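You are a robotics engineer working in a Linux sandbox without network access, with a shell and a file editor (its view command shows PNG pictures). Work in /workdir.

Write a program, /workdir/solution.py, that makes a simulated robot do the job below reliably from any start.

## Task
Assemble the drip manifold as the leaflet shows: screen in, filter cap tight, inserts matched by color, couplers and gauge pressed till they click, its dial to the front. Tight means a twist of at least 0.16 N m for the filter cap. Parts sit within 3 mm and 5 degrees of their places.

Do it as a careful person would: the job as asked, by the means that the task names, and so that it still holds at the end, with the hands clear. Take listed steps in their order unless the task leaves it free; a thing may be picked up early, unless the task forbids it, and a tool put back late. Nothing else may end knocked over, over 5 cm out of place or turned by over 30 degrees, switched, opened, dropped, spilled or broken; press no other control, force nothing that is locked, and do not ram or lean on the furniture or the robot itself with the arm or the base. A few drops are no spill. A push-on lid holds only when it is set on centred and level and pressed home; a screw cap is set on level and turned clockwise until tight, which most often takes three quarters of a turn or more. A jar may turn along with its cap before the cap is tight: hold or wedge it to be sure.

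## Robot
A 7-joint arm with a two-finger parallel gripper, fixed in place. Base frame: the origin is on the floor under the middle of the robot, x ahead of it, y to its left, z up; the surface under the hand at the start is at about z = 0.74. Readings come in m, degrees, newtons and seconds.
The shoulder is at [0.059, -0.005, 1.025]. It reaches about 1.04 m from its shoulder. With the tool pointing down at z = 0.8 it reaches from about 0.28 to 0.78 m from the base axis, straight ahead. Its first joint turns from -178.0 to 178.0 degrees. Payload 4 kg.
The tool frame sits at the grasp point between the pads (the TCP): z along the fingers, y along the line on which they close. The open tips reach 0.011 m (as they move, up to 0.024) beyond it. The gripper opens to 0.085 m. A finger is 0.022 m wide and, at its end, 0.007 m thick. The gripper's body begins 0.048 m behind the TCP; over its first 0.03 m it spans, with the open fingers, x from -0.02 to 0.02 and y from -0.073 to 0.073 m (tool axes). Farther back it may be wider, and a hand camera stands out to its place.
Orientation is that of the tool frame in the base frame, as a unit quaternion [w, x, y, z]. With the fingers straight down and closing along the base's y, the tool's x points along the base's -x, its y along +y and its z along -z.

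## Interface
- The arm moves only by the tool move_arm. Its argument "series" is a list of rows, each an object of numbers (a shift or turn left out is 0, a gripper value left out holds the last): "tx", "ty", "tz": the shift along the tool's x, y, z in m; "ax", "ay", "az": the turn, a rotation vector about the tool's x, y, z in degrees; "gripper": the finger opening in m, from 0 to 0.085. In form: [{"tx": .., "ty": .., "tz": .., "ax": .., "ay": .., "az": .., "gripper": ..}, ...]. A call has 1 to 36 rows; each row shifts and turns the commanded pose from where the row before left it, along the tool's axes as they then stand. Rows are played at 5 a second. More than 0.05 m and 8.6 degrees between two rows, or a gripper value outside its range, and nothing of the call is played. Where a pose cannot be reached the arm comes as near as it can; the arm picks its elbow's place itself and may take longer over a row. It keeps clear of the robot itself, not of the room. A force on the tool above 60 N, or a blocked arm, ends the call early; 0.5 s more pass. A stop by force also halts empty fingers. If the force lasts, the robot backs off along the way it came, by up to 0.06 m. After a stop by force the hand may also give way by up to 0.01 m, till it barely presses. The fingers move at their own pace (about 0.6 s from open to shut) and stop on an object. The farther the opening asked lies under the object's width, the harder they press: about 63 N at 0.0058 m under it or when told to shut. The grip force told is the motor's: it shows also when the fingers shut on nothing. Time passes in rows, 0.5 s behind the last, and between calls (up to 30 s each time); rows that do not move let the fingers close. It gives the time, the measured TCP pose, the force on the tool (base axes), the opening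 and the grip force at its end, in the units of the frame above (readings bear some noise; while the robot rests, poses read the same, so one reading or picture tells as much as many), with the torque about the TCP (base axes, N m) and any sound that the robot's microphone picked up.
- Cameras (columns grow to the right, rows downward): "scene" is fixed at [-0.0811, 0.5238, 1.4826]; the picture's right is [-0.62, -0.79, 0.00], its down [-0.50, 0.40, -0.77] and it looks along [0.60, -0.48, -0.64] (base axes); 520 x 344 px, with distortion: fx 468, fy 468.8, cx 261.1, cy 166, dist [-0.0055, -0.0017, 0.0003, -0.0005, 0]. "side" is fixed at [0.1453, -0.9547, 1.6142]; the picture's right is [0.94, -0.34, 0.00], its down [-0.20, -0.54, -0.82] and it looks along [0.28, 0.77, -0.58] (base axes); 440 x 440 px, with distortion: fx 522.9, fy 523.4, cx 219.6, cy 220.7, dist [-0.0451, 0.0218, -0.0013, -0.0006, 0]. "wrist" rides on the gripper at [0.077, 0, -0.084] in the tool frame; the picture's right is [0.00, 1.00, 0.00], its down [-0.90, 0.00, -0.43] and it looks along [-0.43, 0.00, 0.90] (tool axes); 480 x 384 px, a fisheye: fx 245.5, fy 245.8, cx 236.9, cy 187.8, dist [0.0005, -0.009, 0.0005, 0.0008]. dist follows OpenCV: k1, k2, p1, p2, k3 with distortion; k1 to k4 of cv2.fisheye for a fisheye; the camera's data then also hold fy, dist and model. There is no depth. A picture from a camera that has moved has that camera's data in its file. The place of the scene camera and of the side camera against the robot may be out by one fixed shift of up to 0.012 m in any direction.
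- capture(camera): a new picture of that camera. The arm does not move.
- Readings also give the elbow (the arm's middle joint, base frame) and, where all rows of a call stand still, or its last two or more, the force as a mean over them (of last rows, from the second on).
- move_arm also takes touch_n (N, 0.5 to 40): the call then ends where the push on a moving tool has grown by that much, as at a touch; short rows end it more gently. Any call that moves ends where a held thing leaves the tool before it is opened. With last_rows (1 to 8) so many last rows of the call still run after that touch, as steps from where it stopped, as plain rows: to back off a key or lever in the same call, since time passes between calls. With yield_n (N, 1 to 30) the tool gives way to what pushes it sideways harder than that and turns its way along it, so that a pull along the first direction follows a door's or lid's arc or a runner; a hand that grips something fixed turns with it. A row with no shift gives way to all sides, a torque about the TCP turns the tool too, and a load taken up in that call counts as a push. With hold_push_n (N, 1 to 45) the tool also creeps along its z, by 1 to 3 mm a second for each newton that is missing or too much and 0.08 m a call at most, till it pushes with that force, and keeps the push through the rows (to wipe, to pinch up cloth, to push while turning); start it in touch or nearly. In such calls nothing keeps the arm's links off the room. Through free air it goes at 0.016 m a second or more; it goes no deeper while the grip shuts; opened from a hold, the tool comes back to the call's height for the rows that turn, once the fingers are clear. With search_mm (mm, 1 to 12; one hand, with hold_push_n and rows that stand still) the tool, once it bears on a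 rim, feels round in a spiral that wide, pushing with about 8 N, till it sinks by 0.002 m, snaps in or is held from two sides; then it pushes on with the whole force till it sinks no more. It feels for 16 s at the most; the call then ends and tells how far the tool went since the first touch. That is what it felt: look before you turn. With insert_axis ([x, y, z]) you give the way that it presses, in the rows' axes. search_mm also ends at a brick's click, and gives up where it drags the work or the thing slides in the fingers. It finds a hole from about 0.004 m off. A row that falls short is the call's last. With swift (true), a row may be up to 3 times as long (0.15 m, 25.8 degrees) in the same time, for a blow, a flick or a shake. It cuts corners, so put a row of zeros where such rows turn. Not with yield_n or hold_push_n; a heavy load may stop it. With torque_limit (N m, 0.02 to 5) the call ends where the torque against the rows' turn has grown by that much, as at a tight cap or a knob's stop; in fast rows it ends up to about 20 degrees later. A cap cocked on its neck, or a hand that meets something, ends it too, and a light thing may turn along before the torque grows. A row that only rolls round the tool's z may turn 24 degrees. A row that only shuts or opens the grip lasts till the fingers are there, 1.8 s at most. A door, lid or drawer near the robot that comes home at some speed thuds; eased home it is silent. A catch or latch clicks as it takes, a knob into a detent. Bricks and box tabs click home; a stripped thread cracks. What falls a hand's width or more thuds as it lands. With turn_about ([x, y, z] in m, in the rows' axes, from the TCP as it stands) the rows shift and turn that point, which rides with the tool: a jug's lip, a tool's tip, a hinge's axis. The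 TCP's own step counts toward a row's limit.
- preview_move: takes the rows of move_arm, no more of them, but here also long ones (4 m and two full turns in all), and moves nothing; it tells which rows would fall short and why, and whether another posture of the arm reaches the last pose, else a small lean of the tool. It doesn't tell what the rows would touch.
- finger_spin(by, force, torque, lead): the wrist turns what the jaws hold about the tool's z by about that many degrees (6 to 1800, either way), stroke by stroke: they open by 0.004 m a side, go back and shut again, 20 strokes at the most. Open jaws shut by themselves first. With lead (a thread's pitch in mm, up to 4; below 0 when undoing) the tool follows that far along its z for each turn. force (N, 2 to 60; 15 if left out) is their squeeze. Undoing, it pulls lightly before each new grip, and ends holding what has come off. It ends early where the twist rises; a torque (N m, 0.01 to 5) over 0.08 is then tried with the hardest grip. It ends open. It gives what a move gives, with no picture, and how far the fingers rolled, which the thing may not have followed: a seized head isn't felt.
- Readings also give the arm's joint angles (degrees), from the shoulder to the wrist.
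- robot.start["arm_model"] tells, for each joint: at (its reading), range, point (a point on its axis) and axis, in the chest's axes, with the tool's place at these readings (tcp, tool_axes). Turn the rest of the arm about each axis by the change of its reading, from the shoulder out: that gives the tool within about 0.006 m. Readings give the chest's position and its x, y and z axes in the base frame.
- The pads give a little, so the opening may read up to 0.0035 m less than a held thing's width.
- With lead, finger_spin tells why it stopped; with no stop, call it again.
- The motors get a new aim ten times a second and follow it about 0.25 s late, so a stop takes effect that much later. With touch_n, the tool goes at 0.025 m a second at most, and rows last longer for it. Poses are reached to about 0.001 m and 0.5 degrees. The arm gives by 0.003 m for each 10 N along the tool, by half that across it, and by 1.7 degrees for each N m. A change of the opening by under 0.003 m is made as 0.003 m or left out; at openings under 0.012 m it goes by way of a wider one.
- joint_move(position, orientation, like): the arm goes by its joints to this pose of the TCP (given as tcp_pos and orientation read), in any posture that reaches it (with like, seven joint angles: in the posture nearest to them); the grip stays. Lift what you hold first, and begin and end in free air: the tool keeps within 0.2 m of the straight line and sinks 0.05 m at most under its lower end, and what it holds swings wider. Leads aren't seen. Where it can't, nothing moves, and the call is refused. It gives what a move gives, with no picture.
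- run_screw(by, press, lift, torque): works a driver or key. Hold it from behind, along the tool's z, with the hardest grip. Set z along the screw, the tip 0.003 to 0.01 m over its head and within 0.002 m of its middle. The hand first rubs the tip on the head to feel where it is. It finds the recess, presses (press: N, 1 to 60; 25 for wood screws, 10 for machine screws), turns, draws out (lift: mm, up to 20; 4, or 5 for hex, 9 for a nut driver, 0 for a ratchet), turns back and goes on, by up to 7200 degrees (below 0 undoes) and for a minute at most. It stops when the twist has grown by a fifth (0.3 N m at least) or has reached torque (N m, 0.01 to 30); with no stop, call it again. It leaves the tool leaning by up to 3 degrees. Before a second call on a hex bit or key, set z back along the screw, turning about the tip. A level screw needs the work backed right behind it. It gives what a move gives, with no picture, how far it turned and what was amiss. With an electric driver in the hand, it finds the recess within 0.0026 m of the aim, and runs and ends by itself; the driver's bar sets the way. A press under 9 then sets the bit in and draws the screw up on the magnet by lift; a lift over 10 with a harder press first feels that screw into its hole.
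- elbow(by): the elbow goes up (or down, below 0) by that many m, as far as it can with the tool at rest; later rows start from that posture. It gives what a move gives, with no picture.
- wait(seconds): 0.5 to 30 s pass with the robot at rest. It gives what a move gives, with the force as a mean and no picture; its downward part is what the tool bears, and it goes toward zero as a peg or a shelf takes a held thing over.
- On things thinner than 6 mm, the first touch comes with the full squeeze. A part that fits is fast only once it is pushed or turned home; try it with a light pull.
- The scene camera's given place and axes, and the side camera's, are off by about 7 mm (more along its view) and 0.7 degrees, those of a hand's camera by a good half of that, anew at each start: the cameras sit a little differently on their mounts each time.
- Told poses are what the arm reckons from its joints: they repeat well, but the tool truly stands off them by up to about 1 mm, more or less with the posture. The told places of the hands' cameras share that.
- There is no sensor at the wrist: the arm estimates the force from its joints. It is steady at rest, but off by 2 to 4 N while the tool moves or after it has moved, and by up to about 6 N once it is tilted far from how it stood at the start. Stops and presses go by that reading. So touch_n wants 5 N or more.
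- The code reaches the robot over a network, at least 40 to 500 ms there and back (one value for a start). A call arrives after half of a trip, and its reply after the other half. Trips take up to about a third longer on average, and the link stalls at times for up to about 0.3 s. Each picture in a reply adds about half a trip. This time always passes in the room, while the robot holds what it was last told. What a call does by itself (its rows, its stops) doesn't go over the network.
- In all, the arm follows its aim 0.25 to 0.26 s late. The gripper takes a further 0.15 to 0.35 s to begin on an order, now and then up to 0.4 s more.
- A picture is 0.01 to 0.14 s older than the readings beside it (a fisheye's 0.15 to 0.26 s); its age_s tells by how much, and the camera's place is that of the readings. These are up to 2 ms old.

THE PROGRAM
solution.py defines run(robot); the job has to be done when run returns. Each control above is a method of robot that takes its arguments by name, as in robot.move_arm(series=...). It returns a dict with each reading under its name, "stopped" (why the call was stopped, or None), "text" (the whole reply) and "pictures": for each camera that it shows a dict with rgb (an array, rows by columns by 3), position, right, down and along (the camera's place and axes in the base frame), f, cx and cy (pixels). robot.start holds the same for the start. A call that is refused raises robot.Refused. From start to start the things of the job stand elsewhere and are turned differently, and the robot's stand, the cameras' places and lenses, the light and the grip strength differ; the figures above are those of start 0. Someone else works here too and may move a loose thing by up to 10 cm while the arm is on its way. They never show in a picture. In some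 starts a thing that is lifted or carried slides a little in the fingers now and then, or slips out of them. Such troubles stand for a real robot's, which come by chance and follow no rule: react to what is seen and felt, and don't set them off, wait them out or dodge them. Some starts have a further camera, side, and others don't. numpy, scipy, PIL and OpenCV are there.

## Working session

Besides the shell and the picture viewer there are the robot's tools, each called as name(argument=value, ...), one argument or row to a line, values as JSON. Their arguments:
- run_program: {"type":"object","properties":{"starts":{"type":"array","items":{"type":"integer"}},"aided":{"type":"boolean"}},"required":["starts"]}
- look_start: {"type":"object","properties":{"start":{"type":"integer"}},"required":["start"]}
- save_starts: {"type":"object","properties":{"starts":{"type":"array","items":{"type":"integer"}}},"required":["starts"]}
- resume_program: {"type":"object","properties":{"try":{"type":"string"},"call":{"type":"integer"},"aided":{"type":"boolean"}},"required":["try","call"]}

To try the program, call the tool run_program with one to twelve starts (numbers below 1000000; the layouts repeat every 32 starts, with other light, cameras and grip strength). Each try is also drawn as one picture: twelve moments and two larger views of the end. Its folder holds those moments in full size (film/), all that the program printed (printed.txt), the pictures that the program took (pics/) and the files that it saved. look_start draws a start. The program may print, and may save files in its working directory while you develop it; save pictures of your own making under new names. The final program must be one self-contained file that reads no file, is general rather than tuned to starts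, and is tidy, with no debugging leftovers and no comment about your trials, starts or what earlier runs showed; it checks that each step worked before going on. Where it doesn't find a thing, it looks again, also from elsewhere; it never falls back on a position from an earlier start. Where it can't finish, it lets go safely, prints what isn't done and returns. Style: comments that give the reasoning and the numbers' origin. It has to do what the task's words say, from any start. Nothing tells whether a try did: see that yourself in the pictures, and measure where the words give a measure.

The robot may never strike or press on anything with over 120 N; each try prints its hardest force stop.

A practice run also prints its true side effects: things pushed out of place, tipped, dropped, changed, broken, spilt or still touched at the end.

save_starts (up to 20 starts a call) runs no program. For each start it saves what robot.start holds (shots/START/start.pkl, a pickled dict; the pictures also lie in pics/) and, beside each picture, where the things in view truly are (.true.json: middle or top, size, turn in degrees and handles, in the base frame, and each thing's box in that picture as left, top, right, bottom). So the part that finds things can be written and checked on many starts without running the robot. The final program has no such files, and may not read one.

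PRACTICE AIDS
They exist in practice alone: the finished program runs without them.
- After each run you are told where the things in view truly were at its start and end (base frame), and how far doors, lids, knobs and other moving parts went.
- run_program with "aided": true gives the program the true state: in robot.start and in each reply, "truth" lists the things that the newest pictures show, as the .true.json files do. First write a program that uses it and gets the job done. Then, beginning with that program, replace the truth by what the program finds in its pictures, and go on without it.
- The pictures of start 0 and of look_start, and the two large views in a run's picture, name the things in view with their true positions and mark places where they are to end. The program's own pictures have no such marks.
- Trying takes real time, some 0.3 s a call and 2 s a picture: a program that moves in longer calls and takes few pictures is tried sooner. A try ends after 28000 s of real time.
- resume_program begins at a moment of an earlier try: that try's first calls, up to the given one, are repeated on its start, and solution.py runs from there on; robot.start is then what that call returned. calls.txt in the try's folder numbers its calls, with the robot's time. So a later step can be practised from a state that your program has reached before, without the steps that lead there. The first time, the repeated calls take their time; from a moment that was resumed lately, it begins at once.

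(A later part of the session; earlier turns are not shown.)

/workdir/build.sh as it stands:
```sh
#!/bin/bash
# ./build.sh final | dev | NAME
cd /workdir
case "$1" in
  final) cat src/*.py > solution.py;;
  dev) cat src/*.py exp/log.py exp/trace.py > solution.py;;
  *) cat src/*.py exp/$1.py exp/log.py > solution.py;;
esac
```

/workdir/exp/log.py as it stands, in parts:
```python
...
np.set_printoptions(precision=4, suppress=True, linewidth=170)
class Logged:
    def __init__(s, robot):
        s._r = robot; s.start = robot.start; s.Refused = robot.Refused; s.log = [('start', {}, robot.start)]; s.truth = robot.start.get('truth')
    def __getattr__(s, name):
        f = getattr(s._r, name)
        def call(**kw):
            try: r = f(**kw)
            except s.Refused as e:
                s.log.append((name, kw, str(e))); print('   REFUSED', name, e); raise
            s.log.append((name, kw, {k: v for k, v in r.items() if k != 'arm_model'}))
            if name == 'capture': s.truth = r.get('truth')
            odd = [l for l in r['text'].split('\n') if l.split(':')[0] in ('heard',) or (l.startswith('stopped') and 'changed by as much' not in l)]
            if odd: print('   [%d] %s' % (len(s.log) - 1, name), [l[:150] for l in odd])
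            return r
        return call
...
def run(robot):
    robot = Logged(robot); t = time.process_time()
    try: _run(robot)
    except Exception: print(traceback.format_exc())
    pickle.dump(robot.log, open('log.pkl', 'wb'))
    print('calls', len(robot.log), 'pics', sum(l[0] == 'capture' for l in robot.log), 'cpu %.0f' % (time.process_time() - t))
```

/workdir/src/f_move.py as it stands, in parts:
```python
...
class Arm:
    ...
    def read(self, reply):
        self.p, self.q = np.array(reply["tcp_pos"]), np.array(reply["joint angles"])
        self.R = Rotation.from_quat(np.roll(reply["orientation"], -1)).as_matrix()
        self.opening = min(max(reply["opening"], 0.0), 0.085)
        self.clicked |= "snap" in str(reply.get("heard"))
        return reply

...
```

run_program(
  starts=[0,1,2,3,4,5,6,7],
  aided=true,
)

```text
start 0: the program ran to its end; ended at 645 s after 278 calls; force stops 0; side effects: none; picture: runs/012_start0/film.png
truly, at the start (base frame, m): filter screen middle [0.4, 0.317, 0.775], turned -75.0 degrees; red flow insert middle [0.617, -0.184, 0.761], turned -93.0 degrees; green flow insert middle [0.525, -0.179, 0.761], turned -93.0 degrees; blue flow insert middle [0.571, -0.182, 0.761], turned -93.0 degrees; filter cap middle [0.574, 0.398, 0.762], turned -109.0 degrees; pressure gauge middle [0.669, -0.187, 0.781], turned -93.0 degrees; hose coupler middle [0.395, -0.164, 0.768], turned -59.0 degrees; hose coupler middle [0.583, -0.303, 0.768], turned -82.0 degrees; hose coupler middle [0.762, -0.253, 0.768], turned -58.0 degrees; parts holder middle [0.597, -0.183, 0.751], turned -93.0 degrees
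truly, at the end (base frame, m): filter screen middle [0.54, 0.216, 0.807], turned -89.0 degrees; red flow insert middle [0.54, 0.06, 0.816], turned -75.0 degrees; green flow insert middle [0.54, -0.005, 0.816], turned -77.0 degrees; blue flow insert middle [0.54, -0.07, 0.816], turned -93.0 degrees; filter cap middle [0.54, 0.215, 0.826], turned -124.0 degrees; pressure gauge middle [0.54, 0.135, 0.828], turned -91.0 degrees; hose coupler middle [0.54, 0.06, 0.826], turned -30.0 degrees; hose coupler middle [0.54, -0.005, 0.826], turned -112.0 degrees; hose coupler middle [0.54, -0.07, 0.826], turned -103.0 degrees; drip manifold middle [0.54, 0.09, 0.779], turned -90.0 degrees; leaflet middle [0.853, 0.028, 0.873], turned -77.0 degrees; parts holder middle [0.597, -0.183, 0.751], turned -93.0 degrees
 [-1.5, 0.5, 1.6]
      port [ 0.  -0.3 -0.2] agree 0.61
    [216] inspect score 0.78 over home -0.0 yaw -0.0 vs truth [-0.1 -0.8  0. ] tilt 0 yaw -112.0
hose coupler fitted
    [216] find hose coupler at [ 0.7626 -0.2543  0.7678] ['standing']
    [220] confirm hose coupler score 0.46 (agree 0.86) moved [-0.9 -0.3  0.1] vs truth [-0.2 -1.6 -0.1] tilt 0 yaw -58.0
    [224] confirm hose coupler score 0.53 (agree 0.80) moved [0.  0.2 0.2] vs truth [-0.2 -1.4  0. ] tilt 0 yaw -58.0
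    [226] take t10 r0 lean 10 open 0.0332 off [0.2 0.  0.2] q [-20  69   1  39  -2  62   6]
    [230] look_in_hand shift [-0.   0.2  0.1] rot [-0.1  0.4 -0. ] agree 0.94 t10 r0 vs truth [ 0.5 -0.5 -0.7] tilt 0 yaw -103.0
      port [ 0.3 -0.2 -0. ] agree 0.66
    [232] lower short -0.5 xy [0.4 0.3] F [0.0, -1.8, -0.9]
      port [ 0.1 -0.3 -0.4] agree 0.61
    [238] inspect score 0.78 over home 1.0 yaw 0.0 vs truth [-1.1 -0.8  0. ] tilt 0 yaw -103.0
    [242] confirm hose coupler score 0.73 (agree 0.86) moved [ 0.3 -0.3  0.1] vs truth [-0.8 -1.2  0.2] tilt 0 yaw -103.0
    [246] confirm hose coupler score 0.72 (agree 0.85) moved [0.1 0.1 0.3] vs truth [-0.6 -1.1  0.4] tilt 0 yaw -103.0
    [247] take t0 r0 lean 0 open 0.0332 off [-0.3  0.   0.1] q [ -8  38   1  96  -1  47 -50]
   [248] move_arm ['heard: snap']
    [249] push 22 N snap True moved [-0.3  0.2 -1.3] F [-6.6, -2.1, 21.4] -> [-1.0, -2.9, 2.8]
      port [ 0.2 -0.2 -0.6] agree 0.62
    [255] inspect score 0.75 over home 0.1 yaw 0.0 vs truth [-0.3 -0.8  0.1] tilt 0 yaw -103.0
hose coupler fitted
    [255] find pressure gauge at [ 0.6689 -0.1881  0.7812] ['in_holder']
    [259] confirm pressure gauge score 0.63 (agree 0.81) moved [-0.6 -0.3 -0.4] vs truth [-0.8 -1.4 -0.2] tilt 0 yaw -93.0
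    [263] confirm pressure gauge score 0.81 (agree 0.87) moved [-0.   0.  -0.1] vs truth [-0.8 -1.4 -0.3] tilt 0 yaw -93.0
    [264] take t0 r0 lean 0 open 0.0416 off [ 0.7  0.  -0.2] q [-18  57  -1  59   1  64  15]
    [268] look_in_hand shift [-0.1  0.   0.5] rot [ 0.2 -0.4  0.3] agree 0.77 t0 r-0 vs truth [-0.3 -0.5 -1.3] tilt 0 yaw -92.0
      port [ 0.4 -0.2  0.2] agree 0.64
    [270] lower short -1.5 xy [0.2 0.3] F [-1.6, 1.1, -0.4]
   [271] move_arm ['heard: snap']
    [272] push 22 N snap True moved [-0.1  0.1 -1.4] F [-8.9, -0.1, 22.7] -> [-2.8, 1.8, 3.3]
      port [0.3 0.4 0.3] agree 0.66
    [278] inspect score 0.75 over home -0.1 yaw -1.5 vs truth [-0.3 -0.7 -0.5] tilt 0 yaw -91.0
pressure gauge fitted
calls 279 pics 51 cpu 50

start 1: the program ran to its end; ended at 612 s after 295 calls; force stops 0; side effects: none; picture: runs/012_start1/film.png
truly, at the start (base frame, m): filter screen middle [0.458, 0.407, 0.775], turned -82.0 degrees; red flow insert middle [0.597, -0.134, 0.761], turned -83.0 degrees; green flow insert middle [0.506, -0.145, 0.761], turned -83.0 degrees; blue flow insert middle [0.552, -0.139, 0.761], turned -83.0 degrees; filter cap middle [0.629, 0.399, 0.762], turned -174.0 degrees; pressure gauge middle [0.649, -0.128, 0.781], turned -83.0 degrees; hose coupler middle [0.457, -0.236, 0.768], turned -85.0 degrees; hose coupler middle [0.64, -0.239, 0.768], turned -89.0 degrees; hose coupler middle [0.705, -0.273, 0.756], turned -96.0 degrees; parts holder middle [0.577, -0.136, 0.751], turned -83.0 degrees
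truly, at the end (base frame, m): filter screen middle [0.589, 0.265, 0.807], turned -99.0 degrees; red flow insert middle [0.59, 0.11, 0.816], turned -55.0 degrees; green flow insert middle [0.59, 0.045, 0.816], turned -68.0 degrees; blue flow insert middle [0.59, -0.02, 0.816], turned -69.0 degrees; filter cap middle [0.589, 0.265, 0.826], turned 175.0 degrees; pressure gauge middle [0.59, 0.185, 0.828], turned -91.0 degrees; hose coupler middle [0.59, 0.11, 0.826], turned -40.0 degrees; hose coupler middle [0.59, 0.045, 0.826], turned 0.0 degrees; hose coupler middle [0.59, -0.02, 0.826], turned 178.0 degrees; drip manifold middle [0.59, 0.14, 0.779], turned -90.0 degrees; leaflet middle [0.865, 0.045, 0.873], turned -98.0 degrees; parts holder middle [0.577, -0.136, 0.751], turned -83.0 degrees
0.7571] ['lying']
    [222] confirm hose coupler score 0.90 (agree 0.95) moved [ 0.6  0.3 -0.2] vs truth [-0.5  0.3  0.9] tilt 90 yaw -96.0
    [226] confirm hose coupler score 0.89 (agree 0.93) moved [-0.5 -0.2 -0.8] vs truth [-1.   0.1  0.1] tilt 90 yaw -96.0
    [228] take t30 r0 lean 60 open 0.0341 off [ 0.   0.  -0.2] q [-31  54  -6  84 -23  16  43]
    [234] look_in_hand shift [-1.   0.2  0.8] rot [ 0.1 -0.4 -0.1] agree 0.81 t60L r0 vs truth [-0.7  1.5  0.3] tilt 1 yaw 180.0
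      port [ 0.  -0.6  0.2] agree 0.65
    [236] lower short -0.3 xy [0.3 1.8] F [0.7, -1.4, 5.7]
      port [ 0.2 -0.2 -0.4] agree 0.60
    [243] inspect score 0.74 over home 1.4 yaw -0.0 vs truth [-1.4 -0.6  0.8] tilt 0 yaw 180.0
    [247] confirm hose coupler score 0.69 (agree 0.80) moved [-0.   0.3 -0.5] vs truth [-1.4 -0.3  0.3] tilt 0 yaw 180.0
    [251] confirm hose coupler score 0.66 (agree 0.78) moved [-0.  -0.3  0. ] vs truth [-1.4 -0.6  0.4] tilt 0 yaw 180.0
    [253] take t0 r0 lean 0 open 0.0325 off [-0.5  0.   0.4] q [ -2  42   1  86  -1  52 -72]
    [255] push 22 N snap False moved [-0.1  0.  -0.2] F [-4.4, -1.8, 22.1] -> [1.7, -1.2, 2.9]
    [257] push 32 N snap False moved [0. 0. 0.] F [-6.8, -2.2, 31.4] -> [1.4, -1.1, 2.7]
   [263] move_arm ['heard: snap']
    [264] push 44 N snap True moved [ 0.   0.2 -1. ] F [-14.5, -1.1, 43.3] -> [-0.4, -1.4, 2.0]
    [265] press_on_top True
      port [ 0.2 -0.1 -0.4] agree 0.61
    [269] inspect score 0.77 over home -0.2 yaw -0.0 vs truth [-1.5 -0.4  0.3] tilt 0 yaw 178.0
hose coupler fitted
    [269] find pressure gauge at [ 0.6476 -0.1283  0.7817] ['in_holder']
    [274] confirm pressure gauge score 0.64 (agree 0.85) moved [ 0.   0.  -0.4] vs truth [-0.4 -0.3  0.3] tilt 0 yaw -83.0
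    [278] confirm pressure gauge score 0.83 (agree 0.90) moved [-0.5  0.2 -0.2] vs truth [-1.  -0.2  0.1] tilt 0 yaw -83.0
    [279] take t0 r0 lean 0 open 0.0416 off [-0.3  0.   0.2] q [-13  52  -1  69   1  59  19]
    [285] look_in_hand shift [-0.4 -0.1  1. ] rot [-0.  -0.5  0.2] agree 0.75 t0 r-0 vs truth [-1.9  0.2 -1.8] tilt 1 yaw -91.0
      port [-0.4 -0.5  0.1] agree 0.62
    [287] lower short -1.7 xy [-0.3 -0.1] F [-0.3, -1.2, 2.3]
   [288] move_arm ['heard: snap']
    [289] push 22 N snap True moved [ 0.4  0.9 -1.6] F [-5.9, -2.1, 20.7] -> [2.7, 0.7, 2.2]
      port [-0.4 -0.2 -0.1] agree 0.66
    [295] inspect score 0.75 over home -0.1 yaw -0.8 vs truth [-1.5 -0.2 -0.1] tilt 0 yaw -91.0
pressure gauge fitted
calls 296 pics 51 cpu 50

start 2: the program ran to its end; ended at 818 s after 400 calls; force stops 0; side effects: none; picture: runs/012_start2/film.png
truly, at the start (base frame, m): filter screen middle [0.541, 0.429, 0.775], turned 55.0 degrees; red flow insert middle [0.7, -0.032, 0.761], turned -90.0 degrees; green flow insert middle [0.608, -0.032, 0.761], turned -90.0 degrees; blue flow insert middle [0.654, -0.032, 0.761], turned -90.0 degrees; filter cap middle [0.699, 0.517, 0.762], turned -87.0 degrees; pressure gauge middle [0.752, -0.032, 0.781], turned -90.0 degrees; hose coupler middle [0.54, -0.109, 0.768], turned -83.0 degrees; hose coupler middle [0.644, -0.117, 0.756], turned 127.0 degrees; hose coupler middle [0.752, -0.128, 0.756], turned 177.0 degrees; drip manifold middle [0.64, 0.24, 0.779], turned -90.0 degrees
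truly, at the end (base frame, m): filter screen middle [0.638, 0.365, 0.807], turned 42.0 degrees; red flow insert middle [0.64, 0.21, 0.816], turned -75.0 degrees; green flow insert middle [0.64, 0.145, 0.816], turned -75.0 degrees; blue flow insert middle [0.64, 0.08, 0.816], turned -75.0 degrees; filter cap middle [0.639, 0.365, 0.826], turned -99.0 degrees; pressure gauge middle [0.639, 0.285, 0.828], turned -90.0 degrees; hose coupler middle [0.64, 0.21, 0.826], turned -39.0 degrees; hose coupler middle [0.64, 0.145, 0.826], turned -166.0 degrees; hose coupler middle [0.64, 0.08, 0.826], turned -165.0 degrees; drip manifold middle [0.639, 0.24, 0.779], turned -90.0 degrees; parts holder middle [0.68, -0.032, 0.751], turned -90.0 degrees; leaflet middle [0.967, 0.148, 0.873], turned -100.0 degrees
37  19  72 -96]
    [320] lower short -0.3 xy [ 0.3 -0.3] F [-1.4, -0.7, 4.3]
    [322] set_down 
    [332] find hose coupler at [0.5133 0.2393 0.7569] ['lying']
    [336] confirm hose coupler score 0.56 (agree 0.82) moved [ 0.9 -0.   0. ] vs truth [0.2 1.3 1. ] tilt 90 yaw 0.0
    [340] confirm hose coupler score 0.59 (agree 0.83) moved [ 0.1 -1.2  0. ] vs truth [0.2 0.1 1. ] tilt 90 yaw 0.0
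    [342] take t40L r-0 lean 50 open 0.0339 off [0.  0.  0.1] q [  2  51  -4 105 -65  41 -38]
    [348] look_in_hand shift [-0.3  0.  -0.2] rot [-0.1 -0.6 -0.1] agree 0.69 t50 r-0 vs truth [0.5 0.7 2.2] tilt 0 yaw -165.0
      port [ 0.4 -0.3  0.5] agree 0.73
    [350] lower short 0.4 xy [ 0.4 -0.1] F [0.0, 1.0, 3.1]
      port [-0.2 -0.4  0. ] agree 0.62
    [358] inspect score 0.76 over home 1.2 yaw -0.0 vs truth [-0.6  0.6  0.9] tilt 0 yaw -165.0
    [362] confirm hose coupler score 0.72 (agree 0.84) moved [-0.1 -0.2  0.3] vs truth [-0.7  0.3  1.1] tilt 0 yaw -165.0
    [366] confirm hose coupler score 0.85 (agree 0.94) moved [0.4 0.1 0.1] vs truth [-0.3  0.4  1.3] tilt 0 yaw -165.0
    [367] take t0 r-0 lean 0 open 0.0336 off [ 0.2  0.  -0.3] q [ 7 49 -2 72  1 60 51]
    [369] push 22 N snap False moved [ 0.6 -0.2 -1.2] F [-7.4, -1.7, 23.2] -> [-1.0, -0.3, 4.2]
   [370] move_arm ['heard: snap']
    [371] push 32 N snap True moved [-0.5  0.1 -1. ] F [-12.1, -2.0, 31.8] -> [-1.8, -0.2, 3.1]
      port [-0.1 -0.2  0.1] agree 0.62
    [377] inspect score 0.76 over home -0.1 yaw 0.0 vs truth [-0.5  0.6  0.6] tilt 0 yaw -165.0
hose coupler fitted
    [377] find pressure gauge at [ 0.7518 -0.0308  0.7822] ['in_holder']
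    [381] confirm pressure gauge score 0.64 (agree 0.82) moved [-0.5 -0.3 -0.4] vs truth [-0.7  0.9  0.8] tilt 0 yaw -90.0
    [385] confirm pressure gauge score 0.77 (agree 0.83) moved [-0.3 -0.  -0.2] vs truth [-0.9  0.9  0.5] tilt 0 yaw -90.0
    [386] take t0 r-0 lean 0 open 0.0416 off [ 0.5  0.  -0.6] q [-2 67  1 37 -1 77  4]
    [390] look_in_hand shift [ 0.3 -0.1  0.7] rot [ 0.1  0.1 -0.1] agree 0.76 t0 r0 vs truth [-0.8  0.9 -0.9] tilt 0 yaw -90.0
      port [-0.3 -0.   0.5] agree 0.67
    [392] lower short -2.0 xy [0.1 0. ] F [-0.1, -1.7, 1.0]
   [393] move_arm ['heard: snap']
    [394] push 22 N snap True moved [-0.2  0.  -1.2] F [-8.8, -4.0, 20.8] -> [-2.4, 0.2, 3.6]
      port [-0.5 -0.2  0.2] agree 0.68
    [400] inspect score 0.73 over home -0.0 yaw 0.5 vs truth [-0.3  0.7  0.1] tilt 0 yaw -90.0
pressure gauge fitted
calls 401 pics 66 cpu 63

start 3: the program ran to its end; ended at 740 s after 344 calls; force stops 0; side effects: none; picture: runs/012_start3/film.png
truly, at the start (base frame, m): filter screen middle [0.469, 0.443, 0.775], turned -102.0 degrees; red flow insert middle [0.649, -0.023, 0.761], turned -86.0 degrees; green flow insert middle [0.557, -0.029, 0.761], turned -86.0 degrees; blue flow insert middle [0.603, -0.026, 0.761], turned -86.0 degrees; filter cap middle [0.636, 0.556, 0.762], turned -120.0 degrees; pressure gauge middle [0.701, -0.019, 0.781], turned -86.0 degrees; hose coupler middle [0.464, -0.037, 0.768], turned -77.0 degrees; hose coupler middle [0.536, -0.113, 0.768], turned -60.0 degrees; hose coupler middle [0.665, -0.131, 0.756], turned -115.0 degrees; drip manifold middle [0.59, 0.24, 0.779], turned -90.0 degrees; parts holder middle [0.629, -0.024, 0.751], turned -86.0 degrees
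truly, at the end (base frame, m): filter screen middle [0.589, 0.365, 0.807], turned -117.0 degrees; red flow insert middle [0.59, 0.21, 0.816], turned -70.0 degrees; green flow insert middle [0.59, 0.145, 0.816], turned -41.0 degrees; blue flow insert middle [0.59, 0.08, 0.816], turned -71.0 degrees; filter cap middle [0.59, 0.365, 0.826], turned -137.0 degrees; pressure gauge middle [0.59, 0.285, 0.828], turned -92.0 degrees; hose coupler middle [0.59, 0.21, 0.826], turned -60.0 degrees; hose coupler middle [0.59, 0.145, 0.826], turned 15.0 degrees; hose coupler middle [0.59, 0.08, 0.826], turned -152.0 degrees; drip manifold middle [0.59, 0.24, 0.779], turned -90.0 degrees; leaflet middle [0.893, 0.16, 0.873], turned -76.0 degrees; parts holder middle [0.629, -0.025, 0.751], turned -86.0 degrees
agree 0.65
      port [ 0.1 -0.1  0.1] agree 0.67
    [266] inspect none
    [276] find hose coupler at [ 0.605  -0.1733  0.7562] ['lying']
    [281] confirm hose coupler score 0.79 (agree 0.86) moved [ 0.1  0.1 -0.2] vs truth [ 0.1 -0.1 -0. ] tilt 90 yaw -107.0
    [285] confirm hose coupler score 0.76 (agree 0.90) moved [-0.4 -0.1  0. ] vs truth [-0.3 -0.2 -0. ] tilt 90 yaw -107.0
    [286] take t30L r-0 lean 60 open 0.0339 off [-0.3  0.   0.6] q [   6   48   35  114 -111   25  -78]
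    [292] look_in_hand shift [ 2.5 -0.   2.1] rot [-0.  -5.5 -0.1] agree 0.62 t60 r0 vs truth [ 0.6 -1.4  1.3] tilt 9 yaw -150.0
      port [ 0.3 -0.1 -0.2] agree 0.74
    [294] lower short 1.9 xy [ 0.4 -0.1] F [0.0, 0.9, 5.2]
      port [ 0.1 -0.1 -0.5] agree 0.61
    [302] inspect score 0.76 over home 1.1 yaw 0.0 vs truth [-0.1 -0.2 -0. ] tilt 0 yaw -152.0
    [306] confirm hose coupler score 0.78 (agree 0.90) moved [ 0.4 -0.3 -0. ] vs truth [ 0.2 -0.5 -0.1] tilt 0 yaw -152.0
    [310] confirm hose coupler score 0.75 (agree 0.90) moved [-0.1  0.2 -0. ] vs truth [ 0.1 -0.3 -0.1] tilt 0 yaw -152.0
    [311] take t0 r0 lean 0 open 0.0339 off [0.5 0.  0.5] q [ 10  43   2  84  -2  53 -67]
    [313] push 22 N snap False moved [0.3 0.2 0. ] F [-6.1, 0.4, 21.3] -> [0.0, 1.4, 3.4]
   [314] move_arm ['heard: snap']
    [315] push 32 N snap True moved [-0.7  0.  -1.1] F [-9.6, -1.2, 30.7] -> [-0.6, 0.3, 3.8]
      port [-0.1 -0.1 -0.6] agree 0.61
    [321] inspect score 0.75 over home -0.3 yaw -0.0 vs truth [-0.2 -0.  -0.3] tilt 0 yaw -152.0
hose coupler fitted
    [321] find pressure gauge at [ 0.7004 -0.0196  0.7809] ['in_holder']
    [325] confirm pressure gauge score 0.50 (agree 0.82) moved [-0.1 -0.3 -0.3] vs truth [-0.7  0.  -0.4] tilt 0 yaw -86.0
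    [329] confirm pressure gauge score 0.75 (agree 0.79) moved [-0.2 -0.  -0.2] vs truth [-0.9  0.  -0.6] tilt 0 yaw -86.0
    [330] take t0 r-0 lean 0 open 0.0417 off [0.4 0.  0.2] q [-2 58  0 57  0 65  7]
    [334] look_in_hand shift [ 0.1 -0.1  0.8] rot [ 0.2 -0.2  0.2] agree 0.75 t0 r0 vs truth [-0.4 -0.3 -2.2] tilt 0 yaw -92.0
      port [ 0.3 -0.2  0.1] agree 0.68
    [336] lower short -1.4 xy [-0.3  0.3] F [-0.1, 0.9, 3.9]
   [337] move_arm ['heard: snap']
    [338] push 22 N snap True moved [ 0.   0.  -1.6] F [-6.5, -3.7, 19.5] -> [-1.1, -0.7, 2.6]
      port [-0.1  0.  -0.1] agree 0.67
    [344] inspect score 0.71 over home -0.1 yaw -1.5 vs truth [-0.6  0.  -0.7] tilt 0 yaw -92.0
pressure gauge fitted
calls 345 pics 62 cpu 61

start 4: the program ran to its end; ended at 922 s after 449 calls; force stops 0; side effects: none; picture: runs/012_start4/film.png
truly, at the start (base frame, m): filter screen middle [0.508, 0.425, 0.775], turned -66.0 degrees; red flow insert middle [0.661, -0.13, 0.761], turned -91.0 degrees; green flow insert middle [0.569, -0.128, 0.761], turned -91.0 degrees; blue flow insert middle [0.615, -0.129, 0.761], turned -91.0 degrees; filter cap middle [0.688, 0.444, 0.762], turned -68.0 degrees; pressure gauge middle [0.713, -0.131, 0.781], turned -91.0 degrees; hose coupler middle [0.555, -0.209, 0.756], turned -96.0 degrees; hose coupler middle [0.592, -0.266, 0.768], turned -97.0 degrees; hose coupler middle [0.741, -0.254, 0.756], turned -29.0 degrees; parts holder middle [0.641, -0.129, 0.751], turned -91.0 degrees
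truly, at the end (base frame, m): filter screen middle [0.64, 0.265, 0.807], turned -80.0 degrees; red flow insert middle [0.64, 0.111, 0.816], turned -61.0 degrees; green flow insert middle [0.64, 0.046, 0.816], turned -76.0 degrees; blue flow insert middle [0.641, -0.02, 0.816], turned -76.0 degrees; filter cap middle [0.64, 0.265, 0.826], turned -63.0 degrees; pressure gauge middle [0.64, 0.185, 0.828], turned -89.0 degrees; hose coupler middle [0.64, 0.11, 0.826], turned 36.0 degrees; hose coupler middle [0.64, 0.045, 0.826], turned -9.0 degrees; hose coupler middle [0.64, -0.02, 0.826], turned -167.0 degrees; drip manifold middle [0.64, 0.14, 0.779], turned -90.0 degrees; leaflet middle [0.929, 0.054, 0.873], turned -79.0 degrees; parts holder middle [0.641, -0.129, 0.751], turned -92.0 degrees
84  -2  34 -60  80 134]
    [380] look_in_hand shift [-1.4 -0.   0.1] rot [ 0.   2.1 -0. ] agree 0.79 t30L r-0 vs truth [-0.7  2.  -1.4] tilt 3 yaw -167.0
      port [ 0.2 -0.1  0.2] agree 0.51
    [382] lower short -1.1 xy [-1.2  1.2] F [-0.2, 1.3, 5.5]
      port [-0.4 -0.  -0.7] agree 0.54
    [388] inspect score 0.68 over home 0.7 yaw 0.0 vs truth [-0.2  1.  -1. ] tilt 0 yaw -167.0
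    [392] confirm hose coupler score 0.64 (agree 0.75) moved [ 0.2  0.4 -1. ] vs truth [-0.   1.4 -2. ] tilt 0 yaw -167.0
    [396] confirm hose coupler score 0.65 (agree 0.78) moved [ 0.1 -0.3  0.9] vs truth [ 0.1  1.1 -1.1] tilt 0 yaw -167.0
    [398] take t0 r-0 lean 0 open 0.0324 off [-0.5  0.  -0.2] q [ -1  48   2  74  -2  58 -57]
    [400] push 22 N snap False moved [-0.1  0.1  0. ] F [-8.1, 0.8, 21.8] -> [-0.5, 0.6, 1.6]
    [402] push 32 N snap False moved [0.1 0.  0. ] F [-11.6, 0.8, 31.2] -> [-0.9, 0.6, 3.4]
   [408] move_arm ['heard: snap']
    [409] push 44 N snap True moved [-0.3  0.1 -0.9] F [-16.1, 0.9, 44.0] -> [-1.8, 0.6, 3.3]
    [410] press_on_top True
      port [-0.4 -0.  -0.5] agree 0.52
    [414] inspect score 0.65 over home -0.2 yaw -0.0 vs truth [ 0.7  1.1 -0.9] tilt 0 yaw -167.0
hose coupler fitted
    [414] find pressure gauge at [ 0.7144 -0.1304  0.7805] ['in_holder']
    [419] confirm pressure gauge score 0.50 (agree 0.69) moved [-0.6  0.4 -0.2] vs truth [ 0.8  1.  -0.7] tilt 0 yaw -92.0
    [423] confirm pressure gauge score 0.74 (agree 0.82) moved [-0.5 -0.1 -0.4] vs truth [ 0.3  0.9 -1.2] tilt 0 yaw -92.0
    [425] take t1 r0 lean 0 open 0.0416 off [-0.7  0.   0.4] q [-12  61  -1  49   1  69   9]
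    [431] look_in_hand shift [-0.6 -0.2  0.4] rot [ 0.1 -2.3 -0.2] agree 0.69 t0 r0 vs truth [-0.5  0.4 -1.7] tilt 0 yaw -89.0
      port [ 0.5 -0.1 -0.3] agree 0.58
    [433] lower short -0.9 xy [ 0.6 -0.1] F [-4.4, -0.8, 5.3]
    [435] push 22 N snap False moved [0.5 0.1 0.1] F [-8.3, -2.6, 21.6] -> [0.4, -0.8, 2.1]
    [437] push 32 N snap False moved [-0.1  0.2 -0.2] F [-12.3, -4.4, 31.1] -> [1.8, -1.5, 3.2]
   [443] move_arm ['heard: snap']
    [444] push 44 N snap True moved [ 0.4 -0.2 -1.5] F [-16.7, -2.9, 43.8] -> [0.1, 0.5, 3.0]
   [445] move_arm ['stopped in row 3: the held thing left the tool; the commanded pose is now the measured one']
    [445] press_on_top True
      port [0.8 0.2 0.2] agree 0.59
    [449] inspect score 0.68 over home -0.1 yaw 1.1 vs truth [ 0.2  1.1 -1.3] tilt 0 yaw -89.0
pressure gauge fitted
calls 450 pics 70 cpu 64

start 5: the program ran to its end; ended at 762 s after 359 calls; force stops 0; side effects: none; picture: runs/012_start5/film.png
truly, at the start (base frame, m): filter screen middle [0.491, 0.408, 0.775], turned -4.0 degrees; red flow insert middle [0.67, -0.123, 0.761], turned -92.0 degrees; green flow insert middle [0.578, -0.12, 0.761], turned -92.0 degrees; blue flow insert middle [0.624, -0.122, 0.761], turned -92.0 degrees; filter cap middle [0.616, 0.402, 0.762], turned -80.0 degrees; pressure gauge middle [0.722, -0.125, 0.781], turned -92.0 degrees; hose coupler middle [0.463, -0.158, 0.768], turned -77.0 degrees; hose coupler middle [0.628, -0.238, 0.756], turned -128.0 degrees; hose coupler middle [0.742, -0.237, 0.768], turned -111.0 degrees; drip manifold middle [0.59, 0.14, 0.779], turned -90.0 degrees; parts holder middle [0.65, -0.123, 0.751], turned -92.0 degrees
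truly, at the end (base frame, m): filter screen middle [0.59, 0.265, 0.807], turned -19.0 degrees; red flow insert middle [0.59, 0.11, 0.816], turned -61.0 degrees; green flow insert middle [0.59, 0.045, 0.816], turned -77.0 degrees; blue flow insert middle [0.59, -0.02, 0.816], turned -77.0 degrees; filter cap middle [0.59, 0.265, 0.826], turned -75.0 degrees; pressure gauge middle [0.59, 0.185, 0.828], turned -90.0 degrees; hose coupler middle [0.59, 0.11, 0.826], turned -51.0 degrees; hose coupler middle [0.59, 0.045, 0.826], turned 178.0 degrees; hose coupler middle [0.59, -0.02, 0.826], turned -51.0 degrees; drip manifold middle [0.59, 0.14, 0.779], turned -90.0 degrees; parts holder middle [0.65, -0.122, 0.751], turned -92.0 degrees; leaflet middle [0.906, 0.029, 0.873], turned -77.0 degrees
at [ 0.7434 -0.2374  0.7678] ['standing']
    [292] confirm hose coupler score 0.51 (agree 0.90) moved [-0.2  0.1  0.1] vs truth [ 1.2 -0.3 -0.2] tilt 0 yaw -111.0
    [296] confirm hose coupler score 0.69 (agree 0.85) moved [-0.  -0.3  0.1] vs truth [ 1.2 -0.6 -0. ] tilt 0 yaw -111.0
    [298] take t10 r-0 lean 10 open 0.0335 off [ 0.2  0.  -0.3] q [-20  65   0  49  -1  56   5]
    [302] look_in_hand shift [-0.5  0.1 -0.1] rot [-0.  0. -0.] agree 0.92 t10 r0 vs truth [0.  0.3 0.3] tilt 0 yaw -52.0
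      port [ 0.  -0.  -0.3] agree 0.64
    [304] lower short 0.1 xy [0.2 0.5] F [-1.3, -0.3, 6.4]
      port [-0.2 -0.2 -0.5] agree 0.62
    [310] inspect score 0.77 over home 0.9 yaw 0.0 vs truth [ 0.8  0.4 -0.3] tilt 0 yaw -51.0
    [314] confirm hose coupler score 0.67 (agree 0.82) moved [0.2 0.1 0.5] vs truth [1.  0.5 0.2] tilt 0 yaw -51.0
    [318] confirm hose coupler score 0.80 (agree 0.91) moved [0.4 0.3 0.2] vs truth [1.4 0.8 0.3] tilt 0 yaw -51.0
    [319] take t0 r-0 lean 0 open 0.0327 off [0.4 0.  0.7] q [-3 42 -2 86  1 52 62]
   [320] move_arm ['heard: snap']
    [321] push 22 N snap True moved [-0.2  0.1 -1.5] F [-8.4, 0.4, 21.9] -> [-2.3, -1.5, 3.0]
      port [ 0.1  0.1 -0.6] agree 0.62
    [327] inspect score 0.76 over home -0.0 yaw -0.0 vs truth [ 0.7  0.2 -0.2] tilt 0 yaw -51.0
hose coupler fitted
    [327] find pressure gauge at [ 0.722  -0.1252  0.7813] ['in_holder']
    [331] confirm pressure gauge score 0.61 (agree 0.78) moved [ 0.9  0.3 -0.5] vs truth [ 1.9  0.  -0.2] tilt 0 yaw -92.0
    [335] confirm pressure gauge score 0.76 (agree 0.83) moved [-0.8  0.1 -0.4] vs truth [ 1.1  0.1 -0.6] tilt 0 yaw -92.0
    [337] take t0 r0 lean 0 open 0.0416 off [-0.   0.  -0.1] q [-10  63   2  45  -2  72  10]
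    [341] look_in_hand shift [-0.6 -0.1  0.5] rot [-0.1 -0.6  0.1] agree 0.77 t0 r0 vs truth [-0.4  0.2 -1.2] tilt 1 yaw -92.0
      port [-0.  -0.1  0.1] agree 0.67
    [343] lower short -1.0 xy [-0.4  0.3] F [-0.3, 1.1, 4.2]
    [345] push 22 N snap False moved [ 1.1 -0.4 -0.2] F [-5.7, -0.9, 20.9] -> [1.3, -1.1, 1.3]
    [347] push 32 N snap False moved [ 0.   0.8 -0.5] F [-9.2, -3.4, 30.4] -> [1.2, 1.1, 3.4]
   [353] move_arm ['heard: snap']
    [354] push 44 N snap True moved [-0.2  0.2 -1.1] F [-15.7, -3.5, 43.4] -> [-1.3, -0.5, 1.6]
    [355] press_on_top True
      port [-0.1  0.2  0.2] agree 0.66
    [359] inspect score 0.75 over home -0.0 yaw -0.1 vs truth [ 0.2  0.2 -0.7] tilt 0 yaw -90.0
pressure gauge fitted
calls 360 pics 67 cpu 65

start 6: the program ran to its end; ended at 650 s after 326 calls; force stops 0; side effects: none; picture: runs/012_start6/film.png
truly, at the start (base frame, m): filter screen middle [0.458, -0.226, 0.775], turned -106.0 degrees; red flow insert middle [0.24, -0.645, 0.761], turned -142.0 degrees; green flow insert middle [0.184, -0.572, 0.761], turned -142.0 degrees; blue flow insert middle [0.212, -0.609, 0.761], turned -142.0 degrees; filter cap middle [0.647, -0.272, 0.762], turned -135.0 degrees; pressure gauge middle [0.272, -0.686, 0.781], turned -142.0 degrees; hose coupler middle [0.133, -0.501, 0.768], turned -145.0 degrees; hose coupler middle [0.144, -0.684, 0.756], turned 133.0 degrees; hose coupler middle [0.259, -0.762, 0.768], turned -138.0 degrees; drip manifold middle [0.41, -0.424, 0.779], turned -135.0 degrees; parts holder middle [0.228, -0.629, 0.751], turned -142.0 degrees
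truly, at the end (base frame, m): filter screen middle [0.498, -0.336, 0.807], turned -107.0 degrees; red flow insert middle [0.389, -0.446, 0.816], turned -128.0 degrees; green flow insert middle [0.343, -0.491, 0.816], turned -129.0 degrees; blue flow insert middle [0.297, -0.538, 0.816], turned -129.0 degrees; filter cap middle [0.498, -0.336, 0.826], turned -132.0 degrees; pressure gauge middle [0.442, -0.393, 0.828], turned -134.0 degrees; hose coupler middle [0.389, -0.446, 0.826], turned -131.0 degrees; hose coupler middle [0.343, -0.492, 0.826], turned 134.0 degrees; hose coupler middle [0.297, -0.538, 0.826], turned -67.0 degrees; drip manifold middle [0.41, -0.424, 0.779], turned -135.0 degrees; leaflet middle [0.568, -0.673, 0.873], turned -139.0 degrees; parts holder middle [0.228, -0.629, 0.751], turned -142.0 degrees
s truth [-1.8 -0.2  1.1] tilt 0 yaw -64.0
    [259] confirm hose coupler score 0.78 (agree 0.93) moved [ 0.2 -0.  -0.8] vs truth [-1.6 -0.2  0.3] tilt 0 yaw -64.0
    [263] confirm hose coupler score 0.75 (agree 0.88) moved [0.1 0.2 0.4] vs truth [-1.5 -0.   0.7] tilt 0 yaw -64.0
    [265] take t0 r0 lean 0 open 0.0329 off [ 0.4  0.  -0.1] q [-65  49   2  72  -2  59 -37]
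    [267] push 22 N snap False moved [ 0.   0.1 -0.1] F [-3.2, 6.0, 22.5] -> [-0.3, -0.6, 2.3]
   [268] move_arm ['heard: snap']
    [269] push 32 N snap True moved [-0.2 -0.8 -2.1] F [-5.1, 6.2, 32.1] -> [-0.2, -4.5, 3.2]
      port [ 0.4 -0.3 -0.6] agree 0.59
    [275] inspect score 0.75 over home -0.2 yaw -0.0 vs truth [-1.9  0.8  0.4] tilt 0 yaw -67.0
hose coupler fitted
    [275] find pressure gauge at [ 0.2704 -0.6854  0.782 ] ['in_holder']
    [280] confirm pressure gauge score 0.49 (agree 0.69) moved [ 0.4 -1.  -0. ] vs truth [-1.2 -0.4  1. ] tilt 0 yaw -142.0
    [284] confirm pressure gauge score 0.54 (agree 0.67) moved [-0.1  0.6 -0.8] vs truth [-1.2  0.3  0.2] tilt 0 yaw -142.0
    [286] take t10 r-0 lean 10 open 0.0420 off [-0.4  0.  -0.2] q [-75  62   0  48  -4  60  25]
    [290] look_in_hand shift [-0.8 -0.1  1.5] rot [-0.  -1.5  0.2] agree 0.76 t10 r-0 vs truth [-0.8  0.1 -1.5] tilt 0 yaw -136.0
      port [-0.2 -0.1  0. ] agree 0.66
    [292] lower short -1.9 xy [ 0.5 -0. ] F [0.4, 0.6, 3.3]
      port [0.7 0.7 0.3] agree 0.66
    [298] inspect score 0.77 over home 1.4 yaw -0.2 vs truth [-1.8  0.1  0.5] tilt 0 yaw -136.0
    [304] confirm pressure gauge score 0.66 (agree 0.81) moved [-0.3 -0.1 -2.4] vs truth [-2.2  0.  -2. ] tilt 0 yaw -136.0
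    [308] confirm pressure gauge score 0.66 (agree 0.76) moved [0.1 0.3 0.3] vs truth [-2.1  0.3 -1.7] tilt 0 yaw -136.0
    [310] take t0 r-0 lean 0 open 0.0415 off [0.1 0.  0.5] q [-46  42   1  81  -1  57   2]
    [312] push 22 N snap False moved [ 0.8 -1.2  0.1] F [-3.2, 2.8, 21.7] -> [0.5, -1.8, 2.9]
    [314] push 32 N snap False moved [-0.4  0.5 -0.6] F [-3.8, 5.5, 31.5] -> [0.7, -2.1, 3.2]
   [320] move_arm ['heard: snap']
    [321] push 44 N snap True moved [-1.2  1.1 -0.7] F [-8.9, 7.0, 43.1] -> [1.3, -1.1, 3.8]
   [322] move_arm ['stopped in row 3: the held thing left the tool; the commanded pose is now the measured one']
    [322] press_on_top True
      port [0.8 0.6 0. ] agree 0.65
    [326] inspect score 0.75 over home 0.1 yaw 1.1 vs truth [-1.6  0.4  0.2] tilt 0 yaw -134.0
pressure gauge fitted
calls 327 pics 57 cpu 53

start 7: the program ran to its end; ended at 664 s after 340 calls; force stops 0; side effects: none; picture: runs/012_start7/film.png
truly, at the start (base frame, m): filter screen middle [0.561, 0.508, 0.775], turned 16.0 degrees; red flow insert middle [0.625, -0.073, 0.761], turned -92.0 degrees; green flow insert middle [0.533, -0.07, 0.761], turned -92.0 degrees; blue flow insert middle [0.579, -0.071, 0.761], turned -92.0 degrees; filter cap middle [0.633, 0.459, 0.762], turned -99.0 degrees; pressure gauge middle [0.677, -0.075, 0.781], turned -92.0 degrees; hose coupler middle [0.57, -0.179, 0.768], turned -83.0 degrees; hose coupler middle [0.626, -0.191, 0.768], turned -80.0 degrees; hose coupler middle [0.769, -0.139, 0.768], turned -62.0 degrees; parts holder middle [0.605, -0.072, 0.751], turned -92.0 degrees; drip manifold middle [0.59, 0.19, 0.779], turned -90.0 degrees
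truly, at the end (base frame, m): filter screen middle [0.59, 0.315, 0.807], turned 1.0 degrees; red flow insert middle [0.59, 0.16, 0.816], turned -78.0 degrees; green flow insert middle [0.59, 0.095, 0.816], turned -61.0 degrees; blue flow insert middle [0.59, 0.031, 0.816], turned -76.0 degrees; filter cap middle [0.59, 0.315, 0.826], turned -96.0 degrees; pressure gauge middle [0.59, 0.235, 0.828], turned -90.0 degrees; hose coupler middle [0.59, 0.16, 0.826], turned -54.0 degrees; hose coupler middle [0.59, 0.095, 0.826], turned -5.0 degrees; hose coupler middle [0.59, 0.03, 0.826], turned -4.0 degrees; drip manifold middle [0.59, 0.19, 0.779], turned -90.0 degrees; leaflet middle [0.882, 0.137, 0.873], turned -96.0 degrees; parts holder middle [0.605, -0.071, 0.751], turned -92.0 degrees

hose coupler fitted
    [272] find hose coupler at [ 0.769  -0.1369  0.7676] ['standing']
    [276] confirm hose coupler score 0.43 (agree 0.79) moved [-0.4 -0.3  0. ] vs truth [-0.4  1.8 -0.3] tilt 0 yaw -62.0
    [280] confirm hose coupler score 0.55 (agree 0.79) moved [-0.1 -0.3  0.2] vs truth [-0.5  1.5 -0.2] tilt 0 yaw -62.0
    [282] take t10 r-0 lean 10 open 0.0335 off [-0.4  0.   0.2] q [-10  64   1  50   0  56  -4]
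    [286] look_in_hand shift [0.1 0.1 0. ] rot [0.1 0.  0. ] agree 0.88 t10 r0 vs truth [-0.3  0.9  0.2] tilt 0 yaw -2.0
      port [-0.2 -0.1 -0.1] agree 0.67
    [288] lower short -0.0 xy [ 0.2 -0. ] F [-0.7, -1.7, 5.1]
      port [-0.1  0.  -0.1] agree 0.62
    [294] inspect score 0.74 over home 1.0 yaw 0.0 vs truth [ 0.1  0.8 -0.2] tilt 0 yaw -2.0
    [298] confirm hose coupler score 0.73 (agree 0.85) moved [0.1 0.2 0.9] vs truth [0.2 1.  0.7] tilt 0 yaw -2.0
    [302] confirm hose coupler score 0.87 (agree 0.96) moved [ 0.1 -0.3 -0.2] vs truth [0.3 0.7 0.5] tilt 0 yaw -2.0
    [303] take t0 r0 lean 0 open 0.0335 off [-0.8  0.   1.2] q [ 2 42 -2 86  2 52 55]
    [305] push 22 N snap False moved [ 0.  -0.1  0. ] F [-5.4, 0.4, 23.1] -> [1.4, 0.9, 2.9]
   [306] move_arm ['heard: snap']
    [307] push 32 N snap True moved [ 0.   0.2 -3.1] F [-7.5, -0.1, 30.4] -> [1.4, 0.6, 2.9]
      port [0.1 0.  0.1] agree 0.62
    [313] inspect score 0.76 over home -0.1 yaw 0.0 vs truth [ 0.1  1.5 -0.3] tilt 0 yaw -4.0
hose coupler fitted
    [313] find pressure gauge at [ 0.6772 -0.0733  0.7811] ['in_holder']
    [317] confirm pressure gauge score 0.45 (agree 0.57) moved [-0.4  0.3 -0.2] vs truth [-0.2  1.  -0.1] tilt 0 yaw -92.0
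    [321] confirm pressure gauge score 0.69 (agree 0.78) moved [-0.3  0.  -0.3] vs truth [-0.5  1.  -0.5] tilt 0 yaw -92.0
    [322] take t0 r-0 lean 0 open 0.0415 off [-0.7  0.   0. ] q [-7 55  0 64  0 62  5]
    [328] look_in_hand shift [-0.6  0.2  0.7] rot [-0.2 -1.  -0.2] agree 0.76 t0 r0 vs truth [-1.   0.5 -1.5] tilt 0 yaw -89.0
      port [ 0.1 -0.1  0.1] agree 0.68
    [330] lower short -1.7 xy [-0.3 -0.4] F [1.1, 0.8, 1.5]
    [332] push 22 N snap False moved [1.1 0.3 0.2] F [-3.3, -2.6, 21.9] -> [3.5, 0.0, 3.6]
   [333] move_arm ['heard: snap']
    [334] push 32 N snap True moved [-1.  -0.5 -1.9] F [-8.8, -4.6, 31.6] -> [1.2, 0.8, 3.0]
      port [ 0.1 -0.5 -0.1] agree 0.69
    [340] inspect score 0.76 over home 0.0 yaw 0.5 vs truth [-0.6  1.5 -0.6] tilt 0 yaw -90.0
pressure gauge fitted
calls 341 pics 64 cpu 62
```

```bash
cd /workdir && python3 - <<'E'
p='exp/log.py'; s=open(p).read()
s=s.replace("class Logged:","""_print = print; _lines = []
def print(*a): _lines.append(' '.join(map(str, a)))
class Logged:""")
s=s.replace("""    print('calls', len(robot.log)""","""    open('trace.txt', 'w').write('\\n'.join(_lines) + '\\n')
    _print('|'.join(l.strip()[:60] for l in _lines if not l.startswith('   ') and not l.endswith(' fitted'))[:500], sum(l.endswith(' fitted') for l in _lines), 'fitted')
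    _print('calls', len(robot.log)""")
open(p,'w').write(s)
E
for s in 0 1 2 3 4 5 6 7; do echo "== $s"; grep -E "^  the|^  [a-z]|thud|left the tool|REFUSED|score .* agree [0-9.]*\)$|inspect none|set_down|blocked|Trace" runs/012_start$s/printed.txt | cut -c1-170; done
```

```text
== 0
== 1
== 2
    [322] set_down 
== 3
      (score 0.00 agree 0.00)
  the hose coupler is not where it was
    [266] inspect none
== 4
    [197] set_down 
   [445] move_arm ['stopped in row 3: the held thing left the tool; the commanded pose is now the measured one']
== 5
      (score 0.00 agree 0.03)
  the hose coupler is not where it was
    [205] inspect none
    [232] set_down 
== 6
   [322] move_arm ['stopped in row 3: the held thing left the tool; the commanded pose is now the measured one']
== 7
      (score 0.00 agree 0.00)
  the filter cap is not where it was
    [95] inspect none
```

View /workdir/runs/012_start3/film.png

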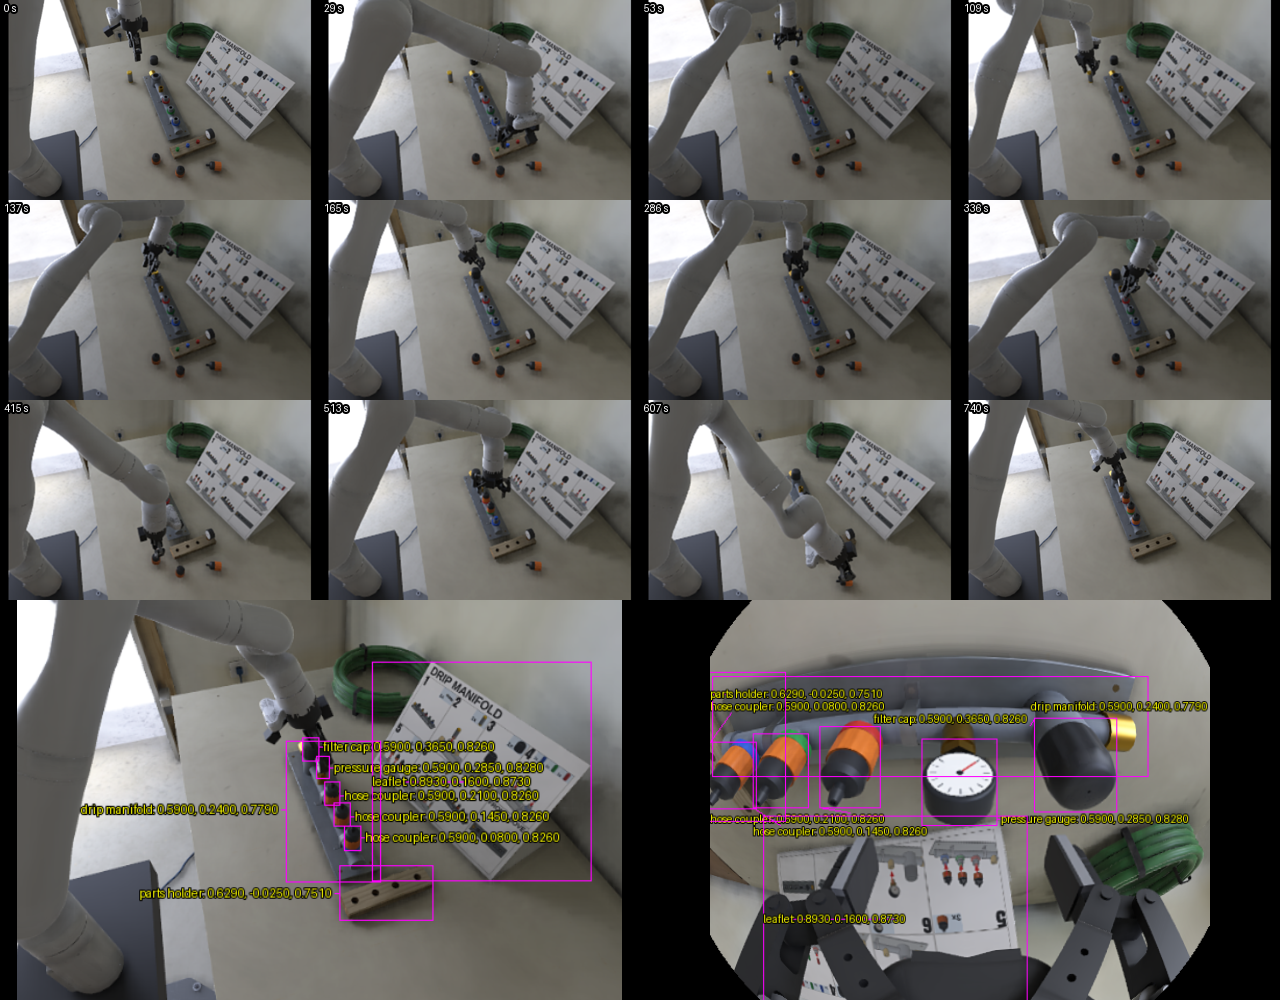

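```bash
cd /workdir && ./build.sh dev && python3 -c "import ast;ast.parse(open('/workdir/solution.py').read())"
```

```text
(no output)
```

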